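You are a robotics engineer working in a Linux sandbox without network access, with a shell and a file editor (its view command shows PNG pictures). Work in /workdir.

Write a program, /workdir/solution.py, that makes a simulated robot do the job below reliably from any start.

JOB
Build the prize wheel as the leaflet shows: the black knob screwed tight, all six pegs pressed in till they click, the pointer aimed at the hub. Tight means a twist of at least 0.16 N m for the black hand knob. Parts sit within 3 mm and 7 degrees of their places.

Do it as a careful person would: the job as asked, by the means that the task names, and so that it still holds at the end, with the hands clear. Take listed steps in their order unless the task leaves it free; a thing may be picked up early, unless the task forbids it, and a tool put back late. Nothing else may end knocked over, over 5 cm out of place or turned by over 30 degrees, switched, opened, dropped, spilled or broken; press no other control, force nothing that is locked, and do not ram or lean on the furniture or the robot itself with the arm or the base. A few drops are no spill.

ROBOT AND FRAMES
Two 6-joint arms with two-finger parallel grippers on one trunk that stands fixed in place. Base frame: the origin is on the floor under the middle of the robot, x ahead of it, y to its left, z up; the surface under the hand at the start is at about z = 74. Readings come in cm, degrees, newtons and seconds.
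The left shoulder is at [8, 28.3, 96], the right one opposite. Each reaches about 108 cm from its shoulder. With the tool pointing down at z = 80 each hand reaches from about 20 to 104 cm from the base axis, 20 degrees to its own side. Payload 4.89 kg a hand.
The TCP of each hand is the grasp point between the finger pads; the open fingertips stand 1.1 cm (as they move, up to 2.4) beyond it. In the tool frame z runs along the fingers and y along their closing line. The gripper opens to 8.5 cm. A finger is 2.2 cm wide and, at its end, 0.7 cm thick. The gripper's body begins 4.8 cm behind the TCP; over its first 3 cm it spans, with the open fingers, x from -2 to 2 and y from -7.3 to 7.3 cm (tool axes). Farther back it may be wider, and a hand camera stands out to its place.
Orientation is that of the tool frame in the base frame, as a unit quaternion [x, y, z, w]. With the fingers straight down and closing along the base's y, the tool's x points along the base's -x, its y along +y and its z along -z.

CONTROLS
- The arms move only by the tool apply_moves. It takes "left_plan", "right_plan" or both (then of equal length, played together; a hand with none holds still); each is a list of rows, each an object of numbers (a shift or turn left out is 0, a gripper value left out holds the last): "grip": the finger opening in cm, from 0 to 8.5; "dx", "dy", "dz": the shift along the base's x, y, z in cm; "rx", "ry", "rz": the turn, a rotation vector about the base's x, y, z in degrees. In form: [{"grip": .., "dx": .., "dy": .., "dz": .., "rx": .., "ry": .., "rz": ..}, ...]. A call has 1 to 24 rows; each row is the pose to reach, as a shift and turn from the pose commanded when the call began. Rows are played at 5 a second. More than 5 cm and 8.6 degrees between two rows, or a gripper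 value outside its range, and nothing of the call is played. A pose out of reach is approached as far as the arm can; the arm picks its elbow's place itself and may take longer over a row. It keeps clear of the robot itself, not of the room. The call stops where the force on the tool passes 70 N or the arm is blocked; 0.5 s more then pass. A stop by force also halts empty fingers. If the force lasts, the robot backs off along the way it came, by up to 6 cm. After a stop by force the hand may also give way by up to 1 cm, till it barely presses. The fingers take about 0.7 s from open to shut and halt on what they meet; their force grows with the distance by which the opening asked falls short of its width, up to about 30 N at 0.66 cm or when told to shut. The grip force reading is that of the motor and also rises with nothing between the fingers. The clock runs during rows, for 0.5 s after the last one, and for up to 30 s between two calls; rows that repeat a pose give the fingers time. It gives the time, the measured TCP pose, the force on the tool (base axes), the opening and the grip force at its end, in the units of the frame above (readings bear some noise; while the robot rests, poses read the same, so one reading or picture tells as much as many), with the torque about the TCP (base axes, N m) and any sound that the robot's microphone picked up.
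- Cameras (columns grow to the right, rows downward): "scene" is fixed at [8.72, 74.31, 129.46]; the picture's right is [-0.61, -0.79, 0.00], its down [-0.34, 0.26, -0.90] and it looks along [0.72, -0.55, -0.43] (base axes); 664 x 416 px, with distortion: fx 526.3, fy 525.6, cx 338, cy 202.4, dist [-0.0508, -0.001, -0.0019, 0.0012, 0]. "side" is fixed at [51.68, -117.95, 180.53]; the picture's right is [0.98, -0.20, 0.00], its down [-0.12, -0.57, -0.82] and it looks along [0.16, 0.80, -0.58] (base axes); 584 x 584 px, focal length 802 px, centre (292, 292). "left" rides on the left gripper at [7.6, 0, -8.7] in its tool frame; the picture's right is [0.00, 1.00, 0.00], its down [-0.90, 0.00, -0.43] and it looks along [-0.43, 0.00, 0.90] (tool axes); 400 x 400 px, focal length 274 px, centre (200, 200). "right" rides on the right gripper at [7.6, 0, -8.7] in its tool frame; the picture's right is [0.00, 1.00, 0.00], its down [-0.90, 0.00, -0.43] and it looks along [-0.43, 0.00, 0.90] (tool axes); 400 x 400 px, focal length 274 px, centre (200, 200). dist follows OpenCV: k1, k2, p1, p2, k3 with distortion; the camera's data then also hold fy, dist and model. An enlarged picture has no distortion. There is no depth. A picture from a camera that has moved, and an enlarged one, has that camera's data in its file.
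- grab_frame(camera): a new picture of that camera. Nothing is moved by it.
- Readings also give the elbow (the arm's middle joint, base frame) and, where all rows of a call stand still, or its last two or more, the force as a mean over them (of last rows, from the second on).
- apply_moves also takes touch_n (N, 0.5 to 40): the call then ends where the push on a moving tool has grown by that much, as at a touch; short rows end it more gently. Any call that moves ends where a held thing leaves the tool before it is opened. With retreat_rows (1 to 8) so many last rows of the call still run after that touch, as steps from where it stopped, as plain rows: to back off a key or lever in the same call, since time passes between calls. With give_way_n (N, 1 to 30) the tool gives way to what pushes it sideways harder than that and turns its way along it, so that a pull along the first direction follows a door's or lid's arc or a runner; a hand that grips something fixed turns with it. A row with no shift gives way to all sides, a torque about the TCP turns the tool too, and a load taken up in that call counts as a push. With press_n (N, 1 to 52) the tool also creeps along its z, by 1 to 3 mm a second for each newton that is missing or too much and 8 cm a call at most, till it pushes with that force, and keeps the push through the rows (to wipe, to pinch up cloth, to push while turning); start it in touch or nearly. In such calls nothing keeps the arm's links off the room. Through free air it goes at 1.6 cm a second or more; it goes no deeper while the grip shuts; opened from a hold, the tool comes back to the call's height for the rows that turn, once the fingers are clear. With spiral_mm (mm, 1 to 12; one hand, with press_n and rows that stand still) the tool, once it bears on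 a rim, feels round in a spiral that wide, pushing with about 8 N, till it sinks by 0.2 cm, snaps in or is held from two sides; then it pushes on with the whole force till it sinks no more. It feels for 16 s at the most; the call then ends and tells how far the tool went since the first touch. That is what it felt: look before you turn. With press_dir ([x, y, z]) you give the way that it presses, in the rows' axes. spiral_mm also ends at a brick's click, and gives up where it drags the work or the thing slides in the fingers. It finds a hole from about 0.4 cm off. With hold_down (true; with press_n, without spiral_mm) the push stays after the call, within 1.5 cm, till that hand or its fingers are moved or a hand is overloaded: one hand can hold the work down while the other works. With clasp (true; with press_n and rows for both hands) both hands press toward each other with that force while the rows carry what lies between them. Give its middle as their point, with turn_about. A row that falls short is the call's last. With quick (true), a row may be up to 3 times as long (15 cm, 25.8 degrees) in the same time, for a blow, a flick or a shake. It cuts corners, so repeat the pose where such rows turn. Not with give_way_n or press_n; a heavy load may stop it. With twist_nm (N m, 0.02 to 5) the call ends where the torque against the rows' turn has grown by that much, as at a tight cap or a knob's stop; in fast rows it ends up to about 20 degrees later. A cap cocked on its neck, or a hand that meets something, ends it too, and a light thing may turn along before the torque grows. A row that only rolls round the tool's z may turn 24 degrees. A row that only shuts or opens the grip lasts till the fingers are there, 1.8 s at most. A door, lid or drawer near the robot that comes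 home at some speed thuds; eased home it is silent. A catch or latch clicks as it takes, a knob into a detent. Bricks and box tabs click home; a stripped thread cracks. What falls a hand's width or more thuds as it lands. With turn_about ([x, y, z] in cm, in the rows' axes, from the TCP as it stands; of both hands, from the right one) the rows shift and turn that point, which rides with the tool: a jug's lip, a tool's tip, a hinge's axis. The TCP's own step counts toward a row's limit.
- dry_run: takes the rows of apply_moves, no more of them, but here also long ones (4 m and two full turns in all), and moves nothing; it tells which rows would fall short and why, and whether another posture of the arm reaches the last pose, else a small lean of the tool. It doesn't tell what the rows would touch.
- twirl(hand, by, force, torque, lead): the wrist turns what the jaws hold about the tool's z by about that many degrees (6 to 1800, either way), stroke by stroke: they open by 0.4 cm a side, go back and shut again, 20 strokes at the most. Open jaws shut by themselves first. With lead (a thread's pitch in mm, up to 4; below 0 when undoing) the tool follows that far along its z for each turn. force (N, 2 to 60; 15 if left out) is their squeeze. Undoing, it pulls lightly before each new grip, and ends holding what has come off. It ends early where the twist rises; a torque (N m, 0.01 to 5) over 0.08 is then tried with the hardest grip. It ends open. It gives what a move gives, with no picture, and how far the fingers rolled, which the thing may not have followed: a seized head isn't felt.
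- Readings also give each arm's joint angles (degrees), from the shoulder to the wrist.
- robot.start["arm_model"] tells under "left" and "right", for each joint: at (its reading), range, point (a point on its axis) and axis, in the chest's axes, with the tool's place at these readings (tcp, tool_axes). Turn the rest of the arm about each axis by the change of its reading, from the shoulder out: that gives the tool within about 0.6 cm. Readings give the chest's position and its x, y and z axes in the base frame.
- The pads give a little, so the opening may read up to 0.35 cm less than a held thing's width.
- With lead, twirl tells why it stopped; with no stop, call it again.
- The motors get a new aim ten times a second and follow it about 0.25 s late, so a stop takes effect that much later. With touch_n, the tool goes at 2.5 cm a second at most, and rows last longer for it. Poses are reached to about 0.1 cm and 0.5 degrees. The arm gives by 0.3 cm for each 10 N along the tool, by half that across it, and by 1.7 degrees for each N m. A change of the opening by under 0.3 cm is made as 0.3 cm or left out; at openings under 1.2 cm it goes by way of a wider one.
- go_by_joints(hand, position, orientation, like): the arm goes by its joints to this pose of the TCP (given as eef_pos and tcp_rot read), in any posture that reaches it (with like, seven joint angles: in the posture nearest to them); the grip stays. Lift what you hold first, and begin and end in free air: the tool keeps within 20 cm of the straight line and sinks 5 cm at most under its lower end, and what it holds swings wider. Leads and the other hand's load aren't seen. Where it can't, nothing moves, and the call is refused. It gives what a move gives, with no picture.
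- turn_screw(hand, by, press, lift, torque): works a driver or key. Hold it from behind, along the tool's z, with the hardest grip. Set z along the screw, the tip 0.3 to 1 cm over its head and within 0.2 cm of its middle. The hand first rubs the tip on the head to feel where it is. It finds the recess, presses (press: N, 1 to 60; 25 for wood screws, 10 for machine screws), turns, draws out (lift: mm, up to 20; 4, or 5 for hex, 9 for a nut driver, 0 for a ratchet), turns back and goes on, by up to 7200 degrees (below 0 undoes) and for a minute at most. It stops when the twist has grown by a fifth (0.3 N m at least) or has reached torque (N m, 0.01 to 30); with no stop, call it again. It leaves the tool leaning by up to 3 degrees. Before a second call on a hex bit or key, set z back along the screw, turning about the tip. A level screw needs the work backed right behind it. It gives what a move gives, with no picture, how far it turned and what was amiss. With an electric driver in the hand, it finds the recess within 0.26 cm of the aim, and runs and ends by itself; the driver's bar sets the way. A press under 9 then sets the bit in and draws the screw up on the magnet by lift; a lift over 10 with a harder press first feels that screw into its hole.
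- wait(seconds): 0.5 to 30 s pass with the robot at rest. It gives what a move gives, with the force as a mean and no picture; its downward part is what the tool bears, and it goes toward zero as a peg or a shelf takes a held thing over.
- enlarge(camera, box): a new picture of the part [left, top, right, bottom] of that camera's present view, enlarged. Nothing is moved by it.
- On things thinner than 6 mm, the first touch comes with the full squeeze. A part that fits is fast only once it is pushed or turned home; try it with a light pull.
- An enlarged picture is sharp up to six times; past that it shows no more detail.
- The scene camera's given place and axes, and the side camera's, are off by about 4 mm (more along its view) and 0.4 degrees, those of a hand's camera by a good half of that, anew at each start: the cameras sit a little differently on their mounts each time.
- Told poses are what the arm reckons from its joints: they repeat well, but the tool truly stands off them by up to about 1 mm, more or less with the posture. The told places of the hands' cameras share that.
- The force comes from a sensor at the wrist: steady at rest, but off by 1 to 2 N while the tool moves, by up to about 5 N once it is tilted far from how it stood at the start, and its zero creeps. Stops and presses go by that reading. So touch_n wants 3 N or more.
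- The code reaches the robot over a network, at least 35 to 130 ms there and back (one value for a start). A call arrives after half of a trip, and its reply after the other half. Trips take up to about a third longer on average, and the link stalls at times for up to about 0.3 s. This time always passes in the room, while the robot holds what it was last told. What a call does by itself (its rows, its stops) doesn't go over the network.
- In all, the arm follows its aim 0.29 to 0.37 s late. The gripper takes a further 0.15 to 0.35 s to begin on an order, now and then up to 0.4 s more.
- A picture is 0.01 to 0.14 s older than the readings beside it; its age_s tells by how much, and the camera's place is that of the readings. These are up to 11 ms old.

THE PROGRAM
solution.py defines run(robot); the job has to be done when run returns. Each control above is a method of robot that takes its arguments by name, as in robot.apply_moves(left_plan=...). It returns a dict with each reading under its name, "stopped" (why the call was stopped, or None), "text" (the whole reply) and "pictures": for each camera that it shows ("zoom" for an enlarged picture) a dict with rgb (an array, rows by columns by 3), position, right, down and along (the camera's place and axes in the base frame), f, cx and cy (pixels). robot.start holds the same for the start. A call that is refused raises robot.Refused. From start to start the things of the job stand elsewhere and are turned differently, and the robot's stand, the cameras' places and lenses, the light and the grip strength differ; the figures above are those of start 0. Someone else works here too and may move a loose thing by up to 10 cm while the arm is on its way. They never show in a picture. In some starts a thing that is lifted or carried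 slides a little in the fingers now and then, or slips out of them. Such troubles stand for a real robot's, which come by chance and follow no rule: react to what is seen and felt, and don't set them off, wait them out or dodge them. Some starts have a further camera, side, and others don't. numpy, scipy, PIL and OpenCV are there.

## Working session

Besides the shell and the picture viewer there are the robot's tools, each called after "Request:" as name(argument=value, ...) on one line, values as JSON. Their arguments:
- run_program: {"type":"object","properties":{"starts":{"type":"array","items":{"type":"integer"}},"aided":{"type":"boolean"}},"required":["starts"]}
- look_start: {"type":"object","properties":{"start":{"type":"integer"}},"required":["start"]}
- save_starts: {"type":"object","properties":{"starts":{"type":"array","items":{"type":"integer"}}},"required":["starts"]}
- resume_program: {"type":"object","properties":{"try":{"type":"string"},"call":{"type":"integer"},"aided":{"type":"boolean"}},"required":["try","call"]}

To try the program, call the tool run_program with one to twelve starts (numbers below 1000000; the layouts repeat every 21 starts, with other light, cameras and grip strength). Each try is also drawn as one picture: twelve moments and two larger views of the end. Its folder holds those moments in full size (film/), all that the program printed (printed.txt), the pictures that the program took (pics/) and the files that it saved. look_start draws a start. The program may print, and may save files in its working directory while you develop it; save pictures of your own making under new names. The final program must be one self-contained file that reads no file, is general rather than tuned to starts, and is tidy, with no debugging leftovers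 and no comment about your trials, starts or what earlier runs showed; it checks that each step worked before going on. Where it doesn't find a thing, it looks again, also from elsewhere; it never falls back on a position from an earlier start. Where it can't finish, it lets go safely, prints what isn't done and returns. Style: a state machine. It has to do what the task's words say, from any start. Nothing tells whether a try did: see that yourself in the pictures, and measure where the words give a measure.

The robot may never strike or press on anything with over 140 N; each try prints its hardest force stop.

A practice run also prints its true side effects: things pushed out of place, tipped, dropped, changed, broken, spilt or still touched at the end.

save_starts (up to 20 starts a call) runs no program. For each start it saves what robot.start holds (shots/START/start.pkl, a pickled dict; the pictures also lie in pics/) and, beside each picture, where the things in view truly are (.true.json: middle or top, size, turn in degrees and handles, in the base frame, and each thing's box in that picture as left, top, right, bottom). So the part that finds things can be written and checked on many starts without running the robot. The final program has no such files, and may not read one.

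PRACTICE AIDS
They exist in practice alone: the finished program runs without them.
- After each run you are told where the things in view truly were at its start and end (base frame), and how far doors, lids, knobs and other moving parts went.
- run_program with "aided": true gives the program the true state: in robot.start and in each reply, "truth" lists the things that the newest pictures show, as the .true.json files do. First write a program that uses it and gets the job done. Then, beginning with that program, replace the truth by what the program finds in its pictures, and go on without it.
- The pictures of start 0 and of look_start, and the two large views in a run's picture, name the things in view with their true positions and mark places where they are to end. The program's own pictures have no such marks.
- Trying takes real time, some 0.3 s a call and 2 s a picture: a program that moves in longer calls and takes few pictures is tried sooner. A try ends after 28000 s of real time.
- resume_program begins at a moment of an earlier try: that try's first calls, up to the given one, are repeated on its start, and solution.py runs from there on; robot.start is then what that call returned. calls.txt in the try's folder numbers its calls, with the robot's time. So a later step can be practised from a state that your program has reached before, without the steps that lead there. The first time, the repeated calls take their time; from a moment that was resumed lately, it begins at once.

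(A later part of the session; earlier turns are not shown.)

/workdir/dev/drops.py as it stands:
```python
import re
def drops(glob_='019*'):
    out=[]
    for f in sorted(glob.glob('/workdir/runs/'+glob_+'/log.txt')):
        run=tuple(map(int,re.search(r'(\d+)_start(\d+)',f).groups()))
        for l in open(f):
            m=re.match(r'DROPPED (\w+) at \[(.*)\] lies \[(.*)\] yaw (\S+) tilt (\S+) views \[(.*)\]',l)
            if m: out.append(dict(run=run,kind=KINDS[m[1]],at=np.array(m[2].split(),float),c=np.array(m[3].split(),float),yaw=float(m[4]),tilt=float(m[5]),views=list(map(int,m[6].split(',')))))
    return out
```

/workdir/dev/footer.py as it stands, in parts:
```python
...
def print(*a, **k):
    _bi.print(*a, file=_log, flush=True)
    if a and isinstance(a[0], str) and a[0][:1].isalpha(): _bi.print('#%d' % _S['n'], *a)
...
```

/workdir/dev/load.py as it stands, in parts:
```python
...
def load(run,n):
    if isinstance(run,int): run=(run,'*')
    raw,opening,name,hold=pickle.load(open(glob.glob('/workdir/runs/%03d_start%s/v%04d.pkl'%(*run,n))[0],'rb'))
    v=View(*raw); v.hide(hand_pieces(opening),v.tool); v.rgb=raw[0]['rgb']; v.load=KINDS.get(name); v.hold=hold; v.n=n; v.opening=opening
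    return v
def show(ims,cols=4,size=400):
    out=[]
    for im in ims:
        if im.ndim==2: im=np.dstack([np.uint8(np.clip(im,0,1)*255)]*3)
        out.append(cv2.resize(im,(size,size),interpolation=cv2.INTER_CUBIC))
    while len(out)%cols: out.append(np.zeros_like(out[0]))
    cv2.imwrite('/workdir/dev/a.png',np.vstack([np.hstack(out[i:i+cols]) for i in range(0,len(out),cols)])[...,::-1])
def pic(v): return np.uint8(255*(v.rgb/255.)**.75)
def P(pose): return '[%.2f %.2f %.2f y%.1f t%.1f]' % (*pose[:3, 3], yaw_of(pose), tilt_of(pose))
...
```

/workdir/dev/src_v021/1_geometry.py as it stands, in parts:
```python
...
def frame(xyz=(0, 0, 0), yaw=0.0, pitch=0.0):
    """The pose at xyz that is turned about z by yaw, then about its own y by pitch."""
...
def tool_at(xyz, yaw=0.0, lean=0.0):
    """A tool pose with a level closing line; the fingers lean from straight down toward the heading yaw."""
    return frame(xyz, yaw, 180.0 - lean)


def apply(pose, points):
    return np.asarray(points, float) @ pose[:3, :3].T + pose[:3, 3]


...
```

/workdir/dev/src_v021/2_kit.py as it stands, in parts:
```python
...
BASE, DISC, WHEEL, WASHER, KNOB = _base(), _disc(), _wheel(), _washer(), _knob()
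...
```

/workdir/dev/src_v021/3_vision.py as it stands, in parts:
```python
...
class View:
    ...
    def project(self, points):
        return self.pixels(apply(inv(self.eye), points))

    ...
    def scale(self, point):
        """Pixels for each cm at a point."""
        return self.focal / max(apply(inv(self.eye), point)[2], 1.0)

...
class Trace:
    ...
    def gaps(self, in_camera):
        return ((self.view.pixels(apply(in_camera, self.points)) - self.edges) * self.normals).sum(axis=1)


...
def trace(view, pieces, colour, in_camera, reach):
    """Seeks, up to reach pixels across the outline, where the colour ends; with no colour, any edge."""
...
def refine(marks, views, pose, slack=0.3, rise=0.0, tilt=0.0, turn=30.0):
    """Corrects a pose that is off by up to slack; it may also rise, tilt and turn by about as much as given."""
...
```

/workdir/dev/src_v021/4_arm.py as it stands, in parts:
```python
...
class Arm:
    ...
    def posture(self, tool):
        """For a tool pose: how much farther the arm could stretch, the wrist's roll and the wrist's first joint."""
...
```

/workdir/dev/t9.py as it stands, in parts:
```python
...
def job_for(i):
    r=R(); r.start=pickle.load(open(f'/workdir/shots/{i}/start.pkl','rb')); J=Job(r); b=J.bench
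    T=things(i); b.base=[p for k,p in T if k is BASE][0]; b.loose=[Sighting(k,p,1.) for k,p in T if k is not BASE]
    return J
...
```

View /workdir/dev/a.png

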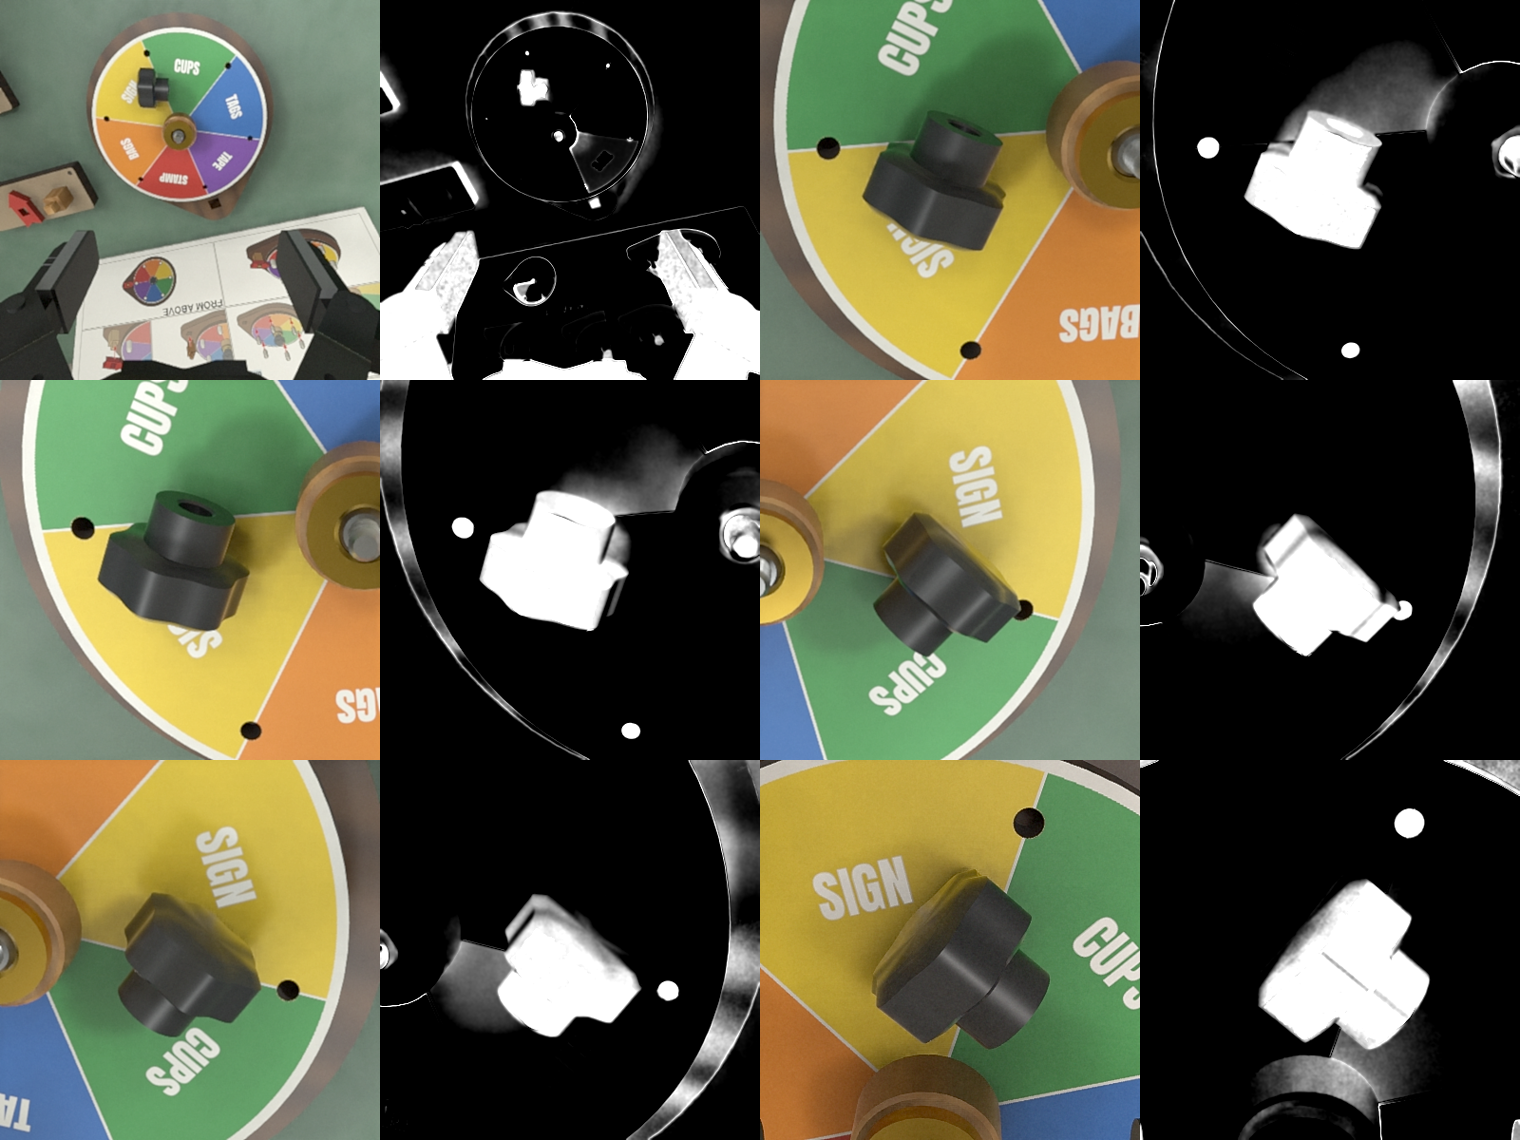

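```bash
cd /workdir && cat > dev/t19.py <<'E'
exec(open('/workdir/dev/t9.py').read().split("if __name__")[0]); exec(open('/workdir/dev/drops.py').read())
J=job_for(17); print(J.arms[0].posture(tool_at((74.67,.83,14.27),-55.2,-25.9)))
ims=[]
def dr(v,pose):
    im=cv2.resize(pic(v),None,fx=3,fy=3,interpolation=cv2.INTER_CUBIC)
    t=trace(v,KNOB.solid,glossy_black,inv(v.eye)@pose,5); g=t.gaps(inv(v.eye)@pose)
    for p,w,gg in zip(v.project(apply(pose,t.points)),t.weights,g): cv2.circle(im,tuple(np.int32(p*3)),2,(255,0,255) if w<.5 or abs(gg)>3.5 else (0,255,255),-1)
    c=np.int32(v.project(apply(pose,KNOB.waist))*3); r=int(v.scale(pose[:3,3])*3*2.6); return im[max(c[1]-r,0):c[1]+r,max(c[0]-r,0):c[0]+r]
for run,ns,pose in (((21,14),(252,254,260,179,181),frame((79.93,5.66,5.42),-109.3,90)),((21,14),(713,715,728),frame((66.6,6.87,1.62),-108.3,90))):
    vs=[load(run,n) for n in ns]
    pose,q=refine(KNOB.side_marks,vs,pose,.3,rise=1); print(P(pose),q)
    ims+=[dr(v,pose) for v in vs]
show(ims,4,400)
E
python3 dev/t19.py; awk '/#686/,/#760 /' runs/021_start14/log.txt | grep -E 'grasp|measure' 
```

```text
(0.12485755069258175, -27.50725500618579, array([72.36, -3.93, 39.91]))
[79.95 5.62 5.54 y-109.1 t90.0] 0.56922466
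[66.62 6.91 1.75 y-108.8 t90.0] 0.70095956
```

View /workdir/dev/a.png

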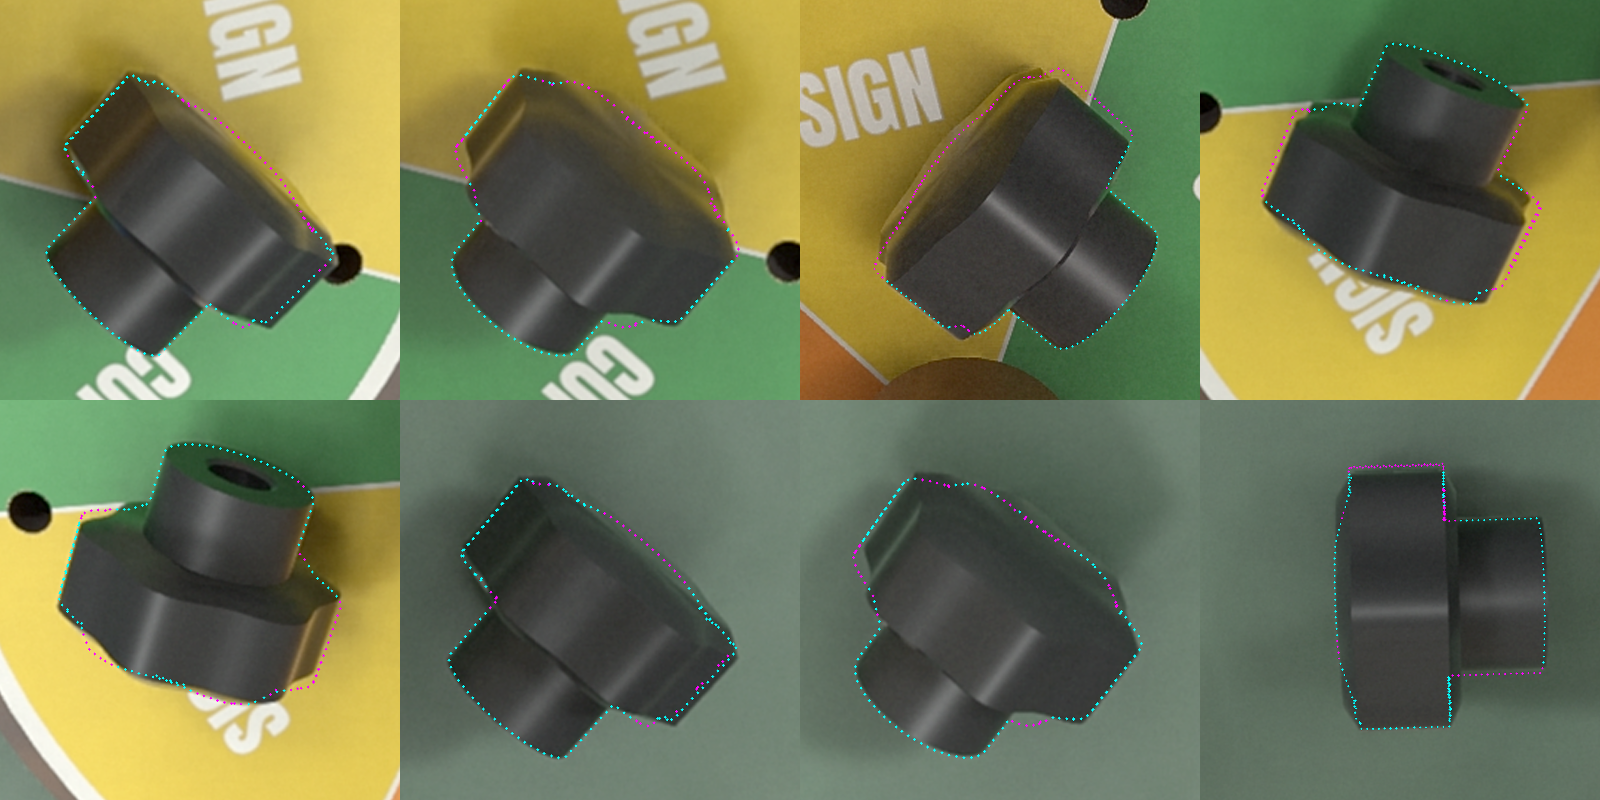

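```bash
cd /workdir; ls; ls src dev; wc -l src/*; cat build.sh
```

```text
build.sh
dev
pics
runs
shots
solution.py
src
start0
dev:
a.png
all.txt
b.png
base.py
brief.py
drops.py
e1.py
e2.py
e3.py
e4.py
e5.py
e6.py
ed.py
exp_drop.py
footer.py
holds.py
hues.pkl
hues.py
hues2.py
load.py
m0.png
m1.png
m2.png
m3.png
mkdrop.sh
mont.py
reach.py
sheet.py
sol_keep.py
src_v019
src_v021
t1.py
t10.py
t11.py
t12.py
t13.py
t14.py
t15.py
t16.py
t17.py
t18.py
t19.py
t2.py
t3.py
t4.py
t5.py
t6.py
t7.py
t8.py
t9.py
vis.py

src:
1_geometry.py
2_kit.py
3_vision.py
4_arm.py
5_plan.py
6_bench.py
7_job.py
  121 src/1_geometry.py
  184 src/2_kit.py
  343 src/3_vision.py
  218 src/4_arm.py
  131 src/5_plan.py
  138 src/6_bench.py
  440 src/7_job.py
 1575 total
#!/bin/bash
# build.sh [final]
cd /workdir; cat src/[1-9]_*.py > solution.py
[ "$1" = final ] || cat dev/footer.py >> solution.py
python3 -c "import ast;ast.parse(open('/workdir/solution.py').read())" && wc -l solution.py
```

```bash
cd /workdir; cat src/1_*.py src/2_*.py src/3_*.py
```

```text
"""Builds the prize wheel: disc, wheel, washer, knob, six pegs, post and pointer, in the leaflet's order.

Parts are found with the hand cameras by fitting their outlines, carried by whichever hand
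reaches both ends, and set in by touch. Lengths are in cm, angles in degrees, poses are 4 x 4
matrices in the base frame, but with heights counted from the table. A part's origin is the
middle of the face that it sits on.
"""
import enum
import functools
import itertools
import math
from dataclasses import dataclass

import cv2
import numpy as np
from numpy.linalg import inv, norm
from scipy import ndimage, signal
from scipy.optimize import least_squares
from scipy.spatial.transform import Rotation


# ---------------------------------------------------------------------------- geometry

def frame(xyz=(0, 0, 0), yaw=0.0, pitch=0.0):
    """The pose at xyz that is turned about z by yaw, then about its own y by pitch."""
    cy, sy = math.cos(math.radians(yaw)), math.sin(math.radians(yaw))
    cp, sp = math.cos(math.radians(pitch)), math.sin(math.radians(pitch))
    return np.array([[cy * cp, -sy, cy * sp, xyz[0]],
                     [sy * cp, cy, sy * sp, xyz[1]],
                     [-sp, 0.0, cp, xyz[2]],
                     [0.0, 0.0, 0.0, 1.0]])


def posed(xyz, axes):
    pose = frame(xyz)
    pose[:3, :3] = axes
    return pose


def nudge(xyz, rotvec):
    return posed(xyz, Rotation.from_rotvec(rotvec, degrees=True).as_matrix())


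def raised(pose, dz):
    return frame((0, 0, dz)) @ pose


def tool_at(xyz, yaw=0.0, lean=0.0):
    """A tool pose with a level closing line; the fingers lean from straight down toward the heading yaw."""
    return frame(xyz, yaw, 180.0 - lean)


def apply(pose, points):
    return np.asarray(points, float) @ pose[:3, :3].T + pose[:3, 3]


def wrap(angle, period=360.0):
    return (angle + period / 2) % period - period / 2


def heading(vector):
    return math.degrees(math.atan2(vector[1], vector[0]))


def direction(angle):
    return np.array([math.cos(math.radians(angle)), math.sin(math.radians(angle)), 0.0])


def yaw_of(pose):
    return wrap(heading(pose[:3, 1]) - 90)


def lean_of(tool):
    return math.degrees(math.atan2(tool[:3, 2] @ direction(yaw_of(tool)), -tool[2, 2]))


def tilt_of(pose):
    return math.degrees(math.acos(np.clip(pose[2, 2], -1, 1)))


def turned(pose, angle, point):
    """The pose turned about the upright through a point."""
    return frame(point, angle) @ frame(-np.asarray(point)) @ pose


def apart(a, b):
    """The level distance between two poses."""
    return norm(a[:2, 3] - b[:2, 3])


def ramp(value, low, high):
    return np.clip((value - low) / (high - low), 0, 1)


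def band(value, *corners):
    """0 outside the outer two of four corners, and 1 between the inner two."""
    return ramp(value, *corners[:2]) - ramp(value, *corners[2:])


def lathe(*profile, at=(0, 0), sides=48):
    """The corners of a convex turned body, given as (radius, height) pairs."""
    a = np.arange(sides) * 2 * np.pi / sides
    return np.vstack([np.c_[at[0] + r * np.cos(a), at[1] + r * np.sin(a), np.full(sides, z)] for r, z in profile])


def prism(corners, *heights):
    return np.array([(x, y, z) for z in heights for x, y in corners], float)


def block(*profile, at=(0, 0)):
    """The corners of a convex square body, given as (side, height) pairs."""
    return np.array([(at[0] + i * side / 2, at[1] + j * side / 2, z)
                     for side, z in profile for i in (-1, 1) for j in (-1, 1)], float)


def star(*heights):
    """The knob's six-lobed head as convex pieces; a hollow lies toward x."""
    rim = [direction(a)[:2] * (1.657 - 0.131 * math.cos(math.radians(6 * a))) for a in np.arange(0, 367.5, 7.5)]
    return [prism([-0.2 * rim[i + 1], *rim[i:i + 3]], *heights) for i in range(0, 48, 2)]


# ---------------------------------------------------------------------------- the kit

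def tint(view, red, blue, red_spread, blue_spread):
    """How well each pixel matches a hue, from 0 to 1. Hues are log ratios against the table's green."""
    return np.exp(-0.5 * (((view.red - red) / red_spread) ** 2 + ((view.blue - blue) / blue_spread) ** 2))


def cloth(view):
    return tint(view, 0.0, 0.0, 0.10, 0.14)


def off_cloth(view):
    return 1 - cloth(view)


def white(view):
    return tint(view, 0.215, 0.10, 0.09, 0.11) * ramp(view.light, -0.9, -0.4)


def bright(view):
    return white(view) * ramp(view.light, -0.2, 0.2)


def black(view):
    return tint(view, 0.22, 0.17, 0.11, 0.11)


def dull_black(view):
    return ramp(view.red + view.blue, 0.1, 0.3) * ramp(-np.abs(view.red - view.blue), -0.3, -0.15) * ramp(-view.light, -0.45, -0.1)


def dark(view):
    return ramp(np.median(view.light) - view.light, 0.35, 1.1)


def glossy_black(view):
    return np.maximum(dull_black(view), dark(view))


def walnut(view):
    return band(view.red, 0.15, 0.4, 0.75, 0.95) * band(view.blue, -0.55, -0.35, 0.05, 0.2)


def birch(view):
    return tint(view, 0.35, -0.05, 0.07, 0.09)


def beech(view):
    return band(view.red, 0.36, 0.46, 0.68, 0.8) * band(view.blue, -0.7, -0.55, -0.26, -0.14)


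def brass(view):
    return ramp(-view.blue, 0.25, 0.7) * band(view.red, 0.05, 0.25, 0.85, 1.1)


def scarlet(view):
    return ramp(view.red, 0.6, 1.1) * ramp(-np.abs(view.blue), -0.6, -0.35)


def painted(view):
    """The wheel's face with its white rim, against the table, the base or its own dark side."""
    return np.maximum(bright(view), ramp(np.hypot(view.red - 0.3, view.blue), 0.45, 0.7) * ramp(view.light, -0.5, -0.1))


SECTOR_HUES = ((0.64, 0.91), (-0.42, 0.70), (-0.54, -0.49), (0.35, -1.10), (0.76, -0.82), (1.37, 0.03))

PEG_TRAY, PARTS_TRAY = 1.55, 2.05
BASE_TOP, AXLE_TOP, SOCKET = 2.0, 7.2, 11.2
WHEEL_SEAT, WHEEL_FACE, HUB_TOP, KNOB_SEAT, POST_SHOULDER = 2.8, 3.8, 5.6, 6.2, 4.6
LEVELS = (0.0, PEG_TRAY, PARTS_TRAY, WHEEL_FACE)        # what a loose part can rest on
HOLE_RING = 7.4
THREAD_PITCH = 0.125


@dataclass(frozen=True, eq=False)
class Kind:
    name: str
    solid: list             # convex pieces of the whole body
    marks: list             # (pieces, colour): the outlines by which it is located
    blob: object = None     # the colour by which it is first noticed
    side_marks: list = None     # its outlines when it lies on its side, if it can topple
    width: float = 0.0      # between the pads
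    waist: tuple = (0, 0, 0)    # the point that the pads close on
    tips: float = 0.0       # height of the fingertips over its origin when held
    grips: tuple = ()       # headings in its own frame at which the pads lie flat; none for a round one
    period: float = 0.0     # the least turn that brings it onto itself; 0 for a round one
    max_lean: int = 0
    tray: float = 0.0       # height of its tray
    stroke: float = 0.0     # the way from first touch to its seat

    def points(self):
        return np.vstack(self.solid)

    @property
    def radius(self):
        return norm(self.points[:, :2], axis=1).max()

    @property
    def top(self):
        return self.points[:, 2].max()

    @property
    def bottom(self):
        return self.points[:, 2].min()

    def lying(self, pose):
        return self.side_marks is not None and tilt_of(pose) > 45

    def marks_in(self, pose):
        return self.side_marks if self.lying(pose) else self.marks

    def turn_spread(self, pose):
        """How far a fit may turn the part; not at all if it looks the same at every turn."""
        return 30.0 * bool(self.period or self.lying(pose))

    def lowest(self, pose):
        return apply(pose, self.points)[:, 2].min()

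    def resting(self, pose, level):
        """The pose moved up or down till the part rests on a level."""
        return raised(pose, level - self.lowest(pose))


def _base():
    rounds = np.linspace((9.98, 0.0), (2.72, 10.99), 6)
    slab = [lathe((r, 0), (r, BASE_TOP), at=(x, 0), sides=96) for r, x in rounds]
    return Kind('base', slab + [lathe((0.6, BASE_TOP), (0.6, AXLE_TOP))], [([np.vstack([slab[0], slab[-1]])], off_cloth)])


def _disc():
    body = [lathe((2.6, 0), (2.6, 0.8))]
    return Kind('disc', body, [(body, white)], white, width=5.2, waist=(0, 0, 0.5), tips=0.12, max_lean=10, stroke=AXLE_TOP - BASE_TOP)


def _wheel():
    hub = [lathe((1.667, 1.0), (1.667, 2.7), (1.567, 2.8))]
    holes = [lathe((0.3, 1.0), at=HOLE_RING * direction(a), sides=16) for a in range(0, 360, 60)]
    marks = [([lathe((8.81, 1.0), sides=96)], painted), (holes, dark), (hub, beech)]
    return Kind('wheel', [lathe((8.8, 0), (8.8, 1.0), sides=96)] + hub, marks, width=3.31, waist=(0, 0, 2.0), tips=1.2, period=360,
                max_lean=15, stroke=AXLE_TOP - WHEEL_SEAT)


def _washer():
    body = [lathe((1.4, 0), (1.4, 0.5))]
    return Kind('washer', body, [(body, brass)], brass, width=2.8, waist=(0, 0, 0.35), tips=0.03, max_lean=6, tray=PARTS_TRAY,
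                stroke=AXLE_TOP - HUB_TOP)


def _knob():
    body = star(1.2, 2.38) + [lathe((1.0, 0), (1.0, 1.2)), lathe((1.5, 2.38), (0.8, 2.6))]
    return Kind('knob', body, [(star(2.38), black)], dull_black, [(body, glossy_black)], width=3.42, waist=(0, 0, 1.8), tips=1.0,
                grips=tuple(range(0, 360, 60)), period=60, stroke=AXLE_TOP - KNOB_SEAT)


def _peg():
    body = [lathe((0.655, 0), (0.655, 1.81), (0.57, 2.05), (0.37, 2.2), sides=32)]
    pin = [lathe((0.3, 0), (0.3, -0.75), (0.18, -0.9), sides=16)]
    return Kind('peg', body + pin, [(body, white)], white, [(body, white), (pin, beech)], width=1.3, waist=(0, 0, 1.15), tips=0.4,
                max_lean=30, tray=PEG_TRAY, stroke=0.9)


def _post():
    body = [block((2.0, 0), (2.0, 2.52)), block((1.1, 2.52), (1.1, 3.6), (0.72, 3.8))]
    tenon = [block((1.4, 0), (1.4, -1.22), (1.1, -1.4))]
    return Kind('post', body + tenon, [(body, beech)], beech, [(body + tenon, beech)], width=2.0, waist=(0, 0, 1.9), tips=1.2,
                grips=(0, 90, 180, 270), period=90, max_lean=30, tray=PARTS_TRAY, stroke=1.4)


def _pointer():
    """The tip lies toward -x."""
    head = [(-2.92, 0), (-1.11, 1.4), (-1.11, -1.4)]
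    halves = [[(-1.4, 1.1 * s), (2.2, 1.1 * s), (1.71, 0), (-1.4, -1.1 * s)] for s in (1, -1)]
    body = [prism(corners, 0, 1.0) for corners in [head] + halves]
    return Kind('pointer', body, [(body, scarlet)], scarlet, width=2.2, waist=(0.45, 0, 0.55), tips=0.1, grips=(0, 180), period=360,
                max_lean=10, tray=PARTS_TRAY, stroke=1.2)


BASE, DISC, WHEEL, WASHER, KNOB = _base(), _disc(), _wheel(), _washer(), _knob()
PEG, POST, POINTER = _peg(), _post(), _pointer()
PEG_HOLE = [([lathe((0.307, 0), sides=24)], dark)]
POST_HOLE = [([block((1.425, 0))], dark)]


# ---------------------------------------------------------------------------- seeing

def table_colour(rgb):
    """The table's mean colour in a picture, or None if too little of it shows."""
    soft = cv2.blur(rgb.astype(np.float32), (5, 5))
    r, g, b = soft.transpose(2, 0, 1)
    green = (g > 1.08 * r) & (g < 1.5 * r) & (g > 1.02 * b) & (g < 1.45 * b) & (g > 30)
    return np.median(soft[green], axis=0) if green.mean() > 0.08 else None


class View:
    """A hand camera's picture, split into hue and lightness, with the poses of camera and tool."""

    def __init__(self, picture, colour, tool, mount):
        self.tool, self.eye = tool, tool @ mount
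        self.focal, self.centre = picture['f'], np.array([picture['cx'], picture['cy']])
        soft = (cv2.GaussianBlur(picture['rgb'].astype(np.float32), (0, 0), 1.0) + 4) / (np.float32(colour) + 4)
        self.channels = cv2.split(soft)
        self.red = np.log(soft[..., 0] / soft[..., 1])
        self.blue = np.log(soft[..., 2] / soft[..., 1])
        self.light = np.log(soft.max(axis=2))
        self.hidden = np.zeros(self.light.shape, np.uint8)
        self.maps = {}

    def map(self, colour):
        if colour not in self.maps:
            self.maps[colour] = np.float32(colour(self))
        return self.maps[colour]

    def pixels(self, in_camera):
        return in_camera[..., :2] / np.maximum(in_camera[..., 2:], 0.5) * self.focal + self.centre

    def project(self, points):
        return self.pixels(apply(inv(self.eye), points))

    def onto(self, pixel, z):
        """The point at height z that a pixel shows."""
        ray = self.eye[:3, :3] @ np.r_[(pixel - self.centre) / self.focal, 1.0]
        return self.eye[:3, 3] + ray * (z - self.eye[2, 3]) / min(ray[2], -1e-3)

    def scale(self, point):
        """Pixels for each cm at a point."""
        return self.focal / max(apply(inv(self.eye), point)[2], 1.0)

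    def cover(self, pieces, pose):
        """The pixels that a body covers."""
        mask = np.zeros_like(self.hidden)
        for piece in pieces:
            hull = cv2.convexHull(np.float32(self.project(apply(pose, piece))))
            cv2.fillConvexPoly(mask, np.int32(np.round((hull - 0.5) * 16)), 1, shift=4)
        return mask

    def hide(self, pieces, pose):
        self.hidden |= cv2.dilate(self.cover(pieces, pose), np.ones((7, 7), np.uint8))

    def shows(self, points):
        px = self.project(points)
        return ((px > 2) & (px < np.array(self.light.shape[::-1]) - 2)).all(axis=-1) & (sample(self.hidden, px) < 0.1)

    def at(self, colour, points):
        return sample(self.map(colour), self.project(points))

    def floor_plan(self, z, cell=0.4, span=36.0):
        """A grid of points at height z round what the camera looks at; x runs down the rows."""
        middle = self.onto(np.array(self.light.shape[::-1]) / 2, z)
        steps = np.arange(-span, span, cell)
        x, y = np.meshgrid(middle[0] + steps, middle[1] + steps, indexing='ij')
        return np.stack([x, y, np.full_like(x, z)], axis=-1)


def sample(image, px):
    px = np.asarray(px, np.float32)
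    if px.size == 0:
        return np.zeros(px.shape[:-1])
    grid = px.reshape(len(px) if px.ndim > 1 else 1, -1, 2) - 0.5
    values = cv2.remap(np.float32(image), grid, None, cv2.INTER_LINEAR, borderMode=cv2.BORDER_REPLICATE)
    return values.reshape(px.shape[:-1])


@dataclass
class Trace:
    """Points of a body's outline and where a picture shows the edge at each of them."""
    view: View
    points: np.ndarray
    edges: np.ndarray
    normals: np.ndarray
    weights: np.ndarray

    def gaps(self, in_camera):
        return ((self.view.pixels(apply(in_camera, self.points)) - self.edges) * self.normals).sum(axis=1)


def outline(view, pieces, in_camera, spacing=4.0):
    """Points along a body's visible silhouette, with their pixels and outward normals."""
    points, normals = [], []
    for piece in pieces:
        px = view.pixels(apply(in_camera, piece))
        start = cv2.convexHull(np.float32(px), returnPoints=False).ravel()
        end = np.roll(start, -1)
        side = px[end] - px[start]
        length = norm(side, axis=1) + 1e-9
        way = np.r_[0, np.cumsum(length)]
        count = int(np.clip(way[-1] / spacing, 12, 300))
        along = (np.arange(count) + 0.5) * way[-1] / count
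        i = np.searchsorted(way, along) - 1
        share = ((along - way[i]) / length[i])[:, None]
        points.append(piece[start[i]] * (1 - share) + piece[end[i]] * share)
        normals.append(np.c_[side[i, 1], -side[i, 0]] / length[i, None])
    points, normals = np.vstack(points), np.vstack(normals)
    px = view.pixels(apply(in_camera, points))
    pose = view.eye @ in_camera
    keep = view.shows(apply(pose, points)) & (sample(view.cover(pieces, pose), px + 2 * normals) < 0.3)
    return points[keep], px[keep], normals[keep]


def falls(image, px, normals, reach):
    """How much an image drops outward, at each whole pixel up to reach across an outline."""
    profile = sample(image, px[:, None] + np.arange(-reach - 3, reach + 4.0)[:, None] * normals[:, None])
    return sum(k * profile[:, i:i + 2 * reach + 1] for i, k in enumerate((0.25, 0.4, 0.35, 0, -0.35, -0.4, -0.25)))


def trace(view, pieces, colour, in_camera, reach):
    """Seeks, up to reach pixels across the outline, where the colour ends; with no colour, any edge."""
    points, px, normals = outline(view, pieces, in_camera)
    if colour:
        fall = falls(view.map(colour), px, normals, reach)
    else:
        fall = 1.5 * norm([falls(c, px, normals, reach) for c in view.channels], axis=0) / np.exp(sample(view.light, px))[:, None]
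    rows = np.arange(len(px))
    best = np.argmax(fall * (1 - 0.3 * np.linspace(-1, 1, 2 * reach + 1) ** 2), axis=1)
    peak = np.clip(best, 1, 2 * reach - 1)
    before, at, after = fall[rows, peak - 1], fall[rows, peak], fall[rows, peak + 1]
    offset = peak - reach + np.clip(0.5 * (before - after) / np.minimum(before - 2 * at + after, -1e-6), -1, 1)
    return Trace(view, points, px + offset[:, None] * normals, normals, ramp(fall[rows, best], 0.08, 0.35))


def solve(traces, place, values, spread, softness=1.0):
    """The values that lay the outlines on their edges; place(values, view) is the body's pose in a camera."""
    def residuals(v):
        return np.concatenate([t.gaps(place(v, t.view)) * t.weights for t in traces] + [v / spread])
    return least_squares(residuals, values, loss='cauchy', f_scale=softness, x_scale=np.minimum(spread, 1), max_nfev=15).x


def fit(marks, views, place, spread, reach=12, values=None):
    """Fits outlines by colour from coarse to fine, then by contrast, which is sharper.

    Returns the values and the share of the outline that lies where its colour ends.
    """
    def traces(px, by_colour=True):
        return [trace(v, pieces, by_colour and colour, place(values, v), px) for v in views for pieces, colour in marks]
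    spread = np.array(spread, float)
    values = np.zeros(len(spread)) if values is None else values
    for px in (reach, max(reach * 2 // 3, 5), max(reach // 3, 5)):
        values = solve(traces(px), place, values, spread, max(2.0, px / 4))
    for px in (4, 2):
        values = solve(traces(px, by_colour=False), place, values, spread)
    hits = np.concatenate([(np.abs(t.gaps(place(values, t.view))) < 3.5) * t.weights for t in traces(5)])
    return values, hits.sum() / max(len(hits), 20)


def refine(marks, views, pose, slack=0.3, rise=0.0, tilt=0.0, turn=30.0):
    """Corrects a pose that is off by up to slack; it may also rise, tilt and turn by about as much as given."""
    def moved(v):
        return frame(pose[:3, 3]) @ nudge(v[:3], v[3:]) @ posed((0, 0, 0), pose[:3, :3])
    reach = int(np.clip(slack * max(v.scale(pose[:3, 3]) for v in views), 4, 45))
    spread = np.maximum([5, 5, rise, tilt, tilt, turn], 1e-4)
    values, quality = fit(marks, views, lambda v, view: inv(view.eye) @ moved(v), spread, reach)
    return moved(values), quality


def triangulate(kind, views, pose):
    """A part's place in two views and how well it fits, given a pose that is right as far as the first one tells."""
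    marks = kind.marks_in(pose)
    pieces, colour = marks[0]
    ray = apply(pose, np.vstack(pieces)).mean(axis=0) - views[0].eye[:3, 3]
    evidence = (views[1].map(kind.blob or colour) - 0.4) * (1 - views[1].hidden)
    poses = [frame(ray / ray[2] * dz) @ pose for dz in np.arange(-2.4, 4.1, 0.2)]
    pose = max(poses, key=lambda p: (evidence * views[1].cover(pieces, p)).sum() / views[1].scale(p[:3, 3]) ** 2)
    for slack in (0.08 * kind.radius + 0.3, 0.2):
        pose, quality = refine(marks, views, pose, slack, rise=1.0, turn=kind.turn_spread(pose))
    return pose, quality


def measure(kind, views, guesses):
    """The best of some guesses at a part's pose, corrected by two views, and how well it fits."""
    for guess in [pose for pose in guesses if kind.lying(pose)]:
        guesses = guesses + [turned(guess, 180, apply(guess, np.vstack(kind.side_marks[0][0])).mean(axis=0))]
    pose, quality = max((triangulate(kind, views, guess) for guess in guesses), key=lambda o: o[1])
    if quality < 0.85:
        tilted, better = refine(kind.marks_in(pose), views, pose, 0.08 * kind.radius + 0.3, 1.0, 5.0, kind.turn_spread(pose))
        if better > quality + 0.12:
            return tilted, better
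    error = min((level - z for level in LEVELS for z in (kind.lowest(pose), pose[2, 3])[:2 - kind.lying(pose)]), key=abs)
    if abs(error) < (0.5 if kind.lying(pose) else 0.25):
        pose = refine(kind.marks_in(pose), views, raised(pose, error), 0.2, turn=kind.turn_spread(pose))[0]
    return pose, quality


def present(kind, view, pose):
    """Whether a view shows any of a part's colour in its place."""
    pieces, colour = kind.marks_in(pose)[0]
    cover = view.cover(pieces, pose)
    return (view.map(kind.blob or colour) * cover).sum() >= 0.1 * cover.sum()


def fit_mount(kind, views, pose):
    """The camera's pose on its hand and a resting part's pose that agree with all views, and how well they do."""
    pieces = kind.marks[0][0]
    mount = inv(views[0].tool) @ views[0].eye
    spread = np.array([5, 5, 5, 0.5, 0.5, 1.0, 1, 1, 1])

    def place(v, view):
        return inv(view.tool @ mount @ nudge(v[3:6], v[6:])) @ frame(v[:3]) @ pose
    pairs = []
    for view in views:
        expected = centroid(view.cover(pieces, pose))
        patches = [centroid(mask) for mask in blobs(view, kind.blob) if mask.sum() > 0.3 * view.cover(pieces, pose).sum()]
        shift = min(patches, key=lambda c: norm(c - expected), default=expected) - expected
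        pairs.append((view, view.project(pose[:3, 3]) + shift))
    values = least_squares(lambda v: np.concatenate([(view.pixels(place(v, view)[:3, 3]) - px) / 4 for view, px in pairs] + [v / spread]),
                           np.zeros(9), loss='soft_l1').x
    values, quality = fit(kind.marks, views, place, spread, 18, values)
    return mount @ nudge(values[3:6], values[6:]), frame(values[:3]) @ pose, quality


def blobs(view, colour):
    """The solid patches of a colour, as masks; small holes count with them, and thin lines and letters don't count."""
    mask = (view.map(colour) > 0.45) & (view.hidden == 0)
    scale = view.scale(view.onto(np.array(mask.shape) / 2, 0))
    holes = ndimage.label(ndimage.binary_fill_holes(ndimage.binary_dilation(mask)) & ~ndimage.binary_dilation(mask))[0]
    mask |= ndimage.binary_dilation((holes > 0) & (np.bincount(holes.ravel())[holes] < 6 * scale ** 2), iterations=2)
    brush = cv2.getStructuringElement(cv2.MORPH_ELLIPSE, (2 * max(int(0.25 * scale), 2) + 1,) * 2)
    labels, count = ndimage.label(cv2.morphologyEx(np.uint8(mask), cv2.MORPH_OPEN, brush))
    sizes = np.bincount(labels.ravel())
    return [np.uint8(labels == i) for i in range(1, count + 1) if sizes[i] >= 20]


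def centroid(mask):
    m = cv2.moments(mask, binaryImage=True)
    return np.array([m['m10'], m['m01']]) / max(m['m00'], 1) + 0.5


def share_round(view, mask, colour):
    """How much of what lies round a patch has a colour."""
    gap = int(2 + 0.08 * math.sqrt(mask.sum()))
    distance = cv2.distanceTransform(1 - mask, cv2.DIST_L2, 3)
    ring = (distance > gap) & (distance < 2.5 * gap) & (view.hidden == 0)
    return (view.map(colour)[ring] > 0.3).sum() / max(ring.sum(), 1)


def overlay(view, mask, pieces, pose):
    """Slides a body at its height onto a patch. Returns its pose and how well the two cover each other."""
    z = apply(pose, np.vstack(pieces))[:, 2].mean()
    target = view.onto(centroid(mask), z)
    pose = frame((*(target - pose[:3, 3])[:2], 0)) @ pose
    pose = frame(target - view.onto(centroid(view.cover(pieces, pose)), z)) @ pose
    cover = view.cover(pieces, pose) & (1 - view.hidden)
    return pose, (cover & mask).sum() / max((cover | mask).sum(), 1)


def match_patch(kind, view, mask, pose):
    """Slides and turns a small part at its height till it best explains a patch. Returns its pose and how well it does."""
    pieces = kind.marks_in(pose)[0][0]
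    period = 360 if kind.lying(pose) else kind.period
    pose, score = overlay(view, mask, pieces, pose)
    if score > 0.3 and period:
        pose, score = max((overlay(view, mask, pieces, frame(yaw=a) @ pose) for a in range(0, period, 10)), key=lambda o: o[1])
    return pose, score * view.shows(apply(pose, np.vstack(pieces))).mean()


def sector_maps(view):
    return [tint(view, red, blue, 0.22, 0.28) for red, blue in SECTOR_HUES]


def spot_wheel(view, z):
    """The wheel with its underside at height z, by the order of its colours round the hub."""
    grid = view.floor_plan(z + 1.0)
    px, seen = view.project(grid), view.shows(grid)
    phases = sum(sample(hue, px) * np.exp(-1j * math.radians(30 + 60 * k)) for k, hue in enumerate(sector_maps(view)))
    steps = np.arange(-21, 22) * 0.4
    offsets = steps[:, None] + 1j * steps[None, :]
    kernel = np.exp(1j * np.angle(offsets)) * (np.abs(offsets) > 2.5) * (np.abs(offsets) < 8.3)
    match = signal.fftconvolve(phases * seen, kernel[::-1, ::-1], mode='same') / np.abs(kernel).sum()
    best = np.unravel_index(np.abs(match).argmax(), match.shape)
    if abs(match[best]) < 0.28:
        return []
    return [(frame((*grid[best][:2], z), math.degrees(np.angle(match[best]))), abs(match[best]))]


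def turn_to_sectors(view, wheel):
    """The wheel's pose turned to where its sectors have their colours; as it was if too little of it shows."""
    angles = np.arange(0, 360, 0.5)
    rings = wheel[:3, 3] + np.array([[r * direction(a) + (0, 0, 1) for r in np.arange(3.5, 8.4, 0.5)] for a in angles])
    seen = view.shows(rings)
    if seen.mean() < 0.3:
        return wheel
    shares = [(sample(hue, view.project(rings)) * seen).sum(axis=1) for hue in sector_maps(view)]
    match = sum(np.roll(share, -120 * k - i) for k, share in enumerate(shares) for i in range(120))
    return frame(wheel[:3, 3], angles[ndimage.gaussian_filter1d(match, 3, mode='wrap').argmax()] - 0.25)


def spot_axle(view):
    """The bare base's axle, as the middle of a round of walnut with the table about it."""
    grid = view.floor_plan(BASE_TOP)
    wood, green = (np.float32(view.at(colour, grid) * view.shows(grid)) for colour in (walnut, cloth))
    steps = np.arange(-30, 31) * 0.4
    radii = np.hypot(steps[:, None], steps[None, :])
    inside, border = (np.float32(mask) / mask.sum() for mask in (radii < 9.8, (radii > 10.2) & (radii < 12)))
    match = cv2.filter2D(wood - green, -1, inside) * np.sqrt(np.maximum(cv2.filter2D(green, -1, border), 0))
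    best = np.unravel_index(match.argmax(), match.shape)
    return [(frame((*grid[best][:2], 0)), match[best])] if match[best] > 0.35 else []


def turn_to_nose(view, axle):
    """The base's pose about an axle, turned to where the most walnut stands out."""
    nose = np.array([(x, y, BASE_TOP) for x in np.arange(10.3, 13.4, 0.3) for y in np.linspace(-1, 1, 9) * (14.2 - x) * 0.85])
    poses = [frame((*axle[:2, 3], 0), yaw) for yaw in range(0, 360, 4)]
    points = np.array([apply(pose, nose) for pose in poses])
    wood = view.at(walnut, points) * (1 - view.at(birch, points)) - view.at(cloth, points)
    return poses[(wood * view.shows(points)).mean(axis=1).argmax()]


def tray_edges(view):
    """The trays' edges in a view, as rows of (x, y, radius, top)."""
    grid = view.floor_plan(PARTS_TRAY, cell=0.3, span=15.0)
    tray = ndimage.binary_opening((view.at(birch, grid) > 0.4) & view.shows(grid), np.ones((3, 3)))
    edge = grid[tray & ~ndimage.binary_erosion(tray)]
    return np.c_[edge[:, :2], np.full(len(edge), 0.25), edge[:, 2]]


def free_spots(view, radius):
    """Places with bare table that far all round, the roomiest and nearest first."""
    grid = view.floor_plan(0.0)
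    free = (view.at(cloth, grid) > 0.2) & view.shows(grid)
    room = 0.4 * ndimage.distance_transform_edt(np.pad(ndimage.binary_closing(free), 1))[1:-1, 1:-1]
    points, room = grid[room > radius][:, :2], room[room > radius]
    spots = []
    for point in points[np.argsort(0.2 * (points[:, 0] + np.abs(points[:, 1])) - np.minimum(room, radius + 2))]:
        if all(norm(point - spot) > 5 for spot in spots):
            spots.append(point)
    return spots
```

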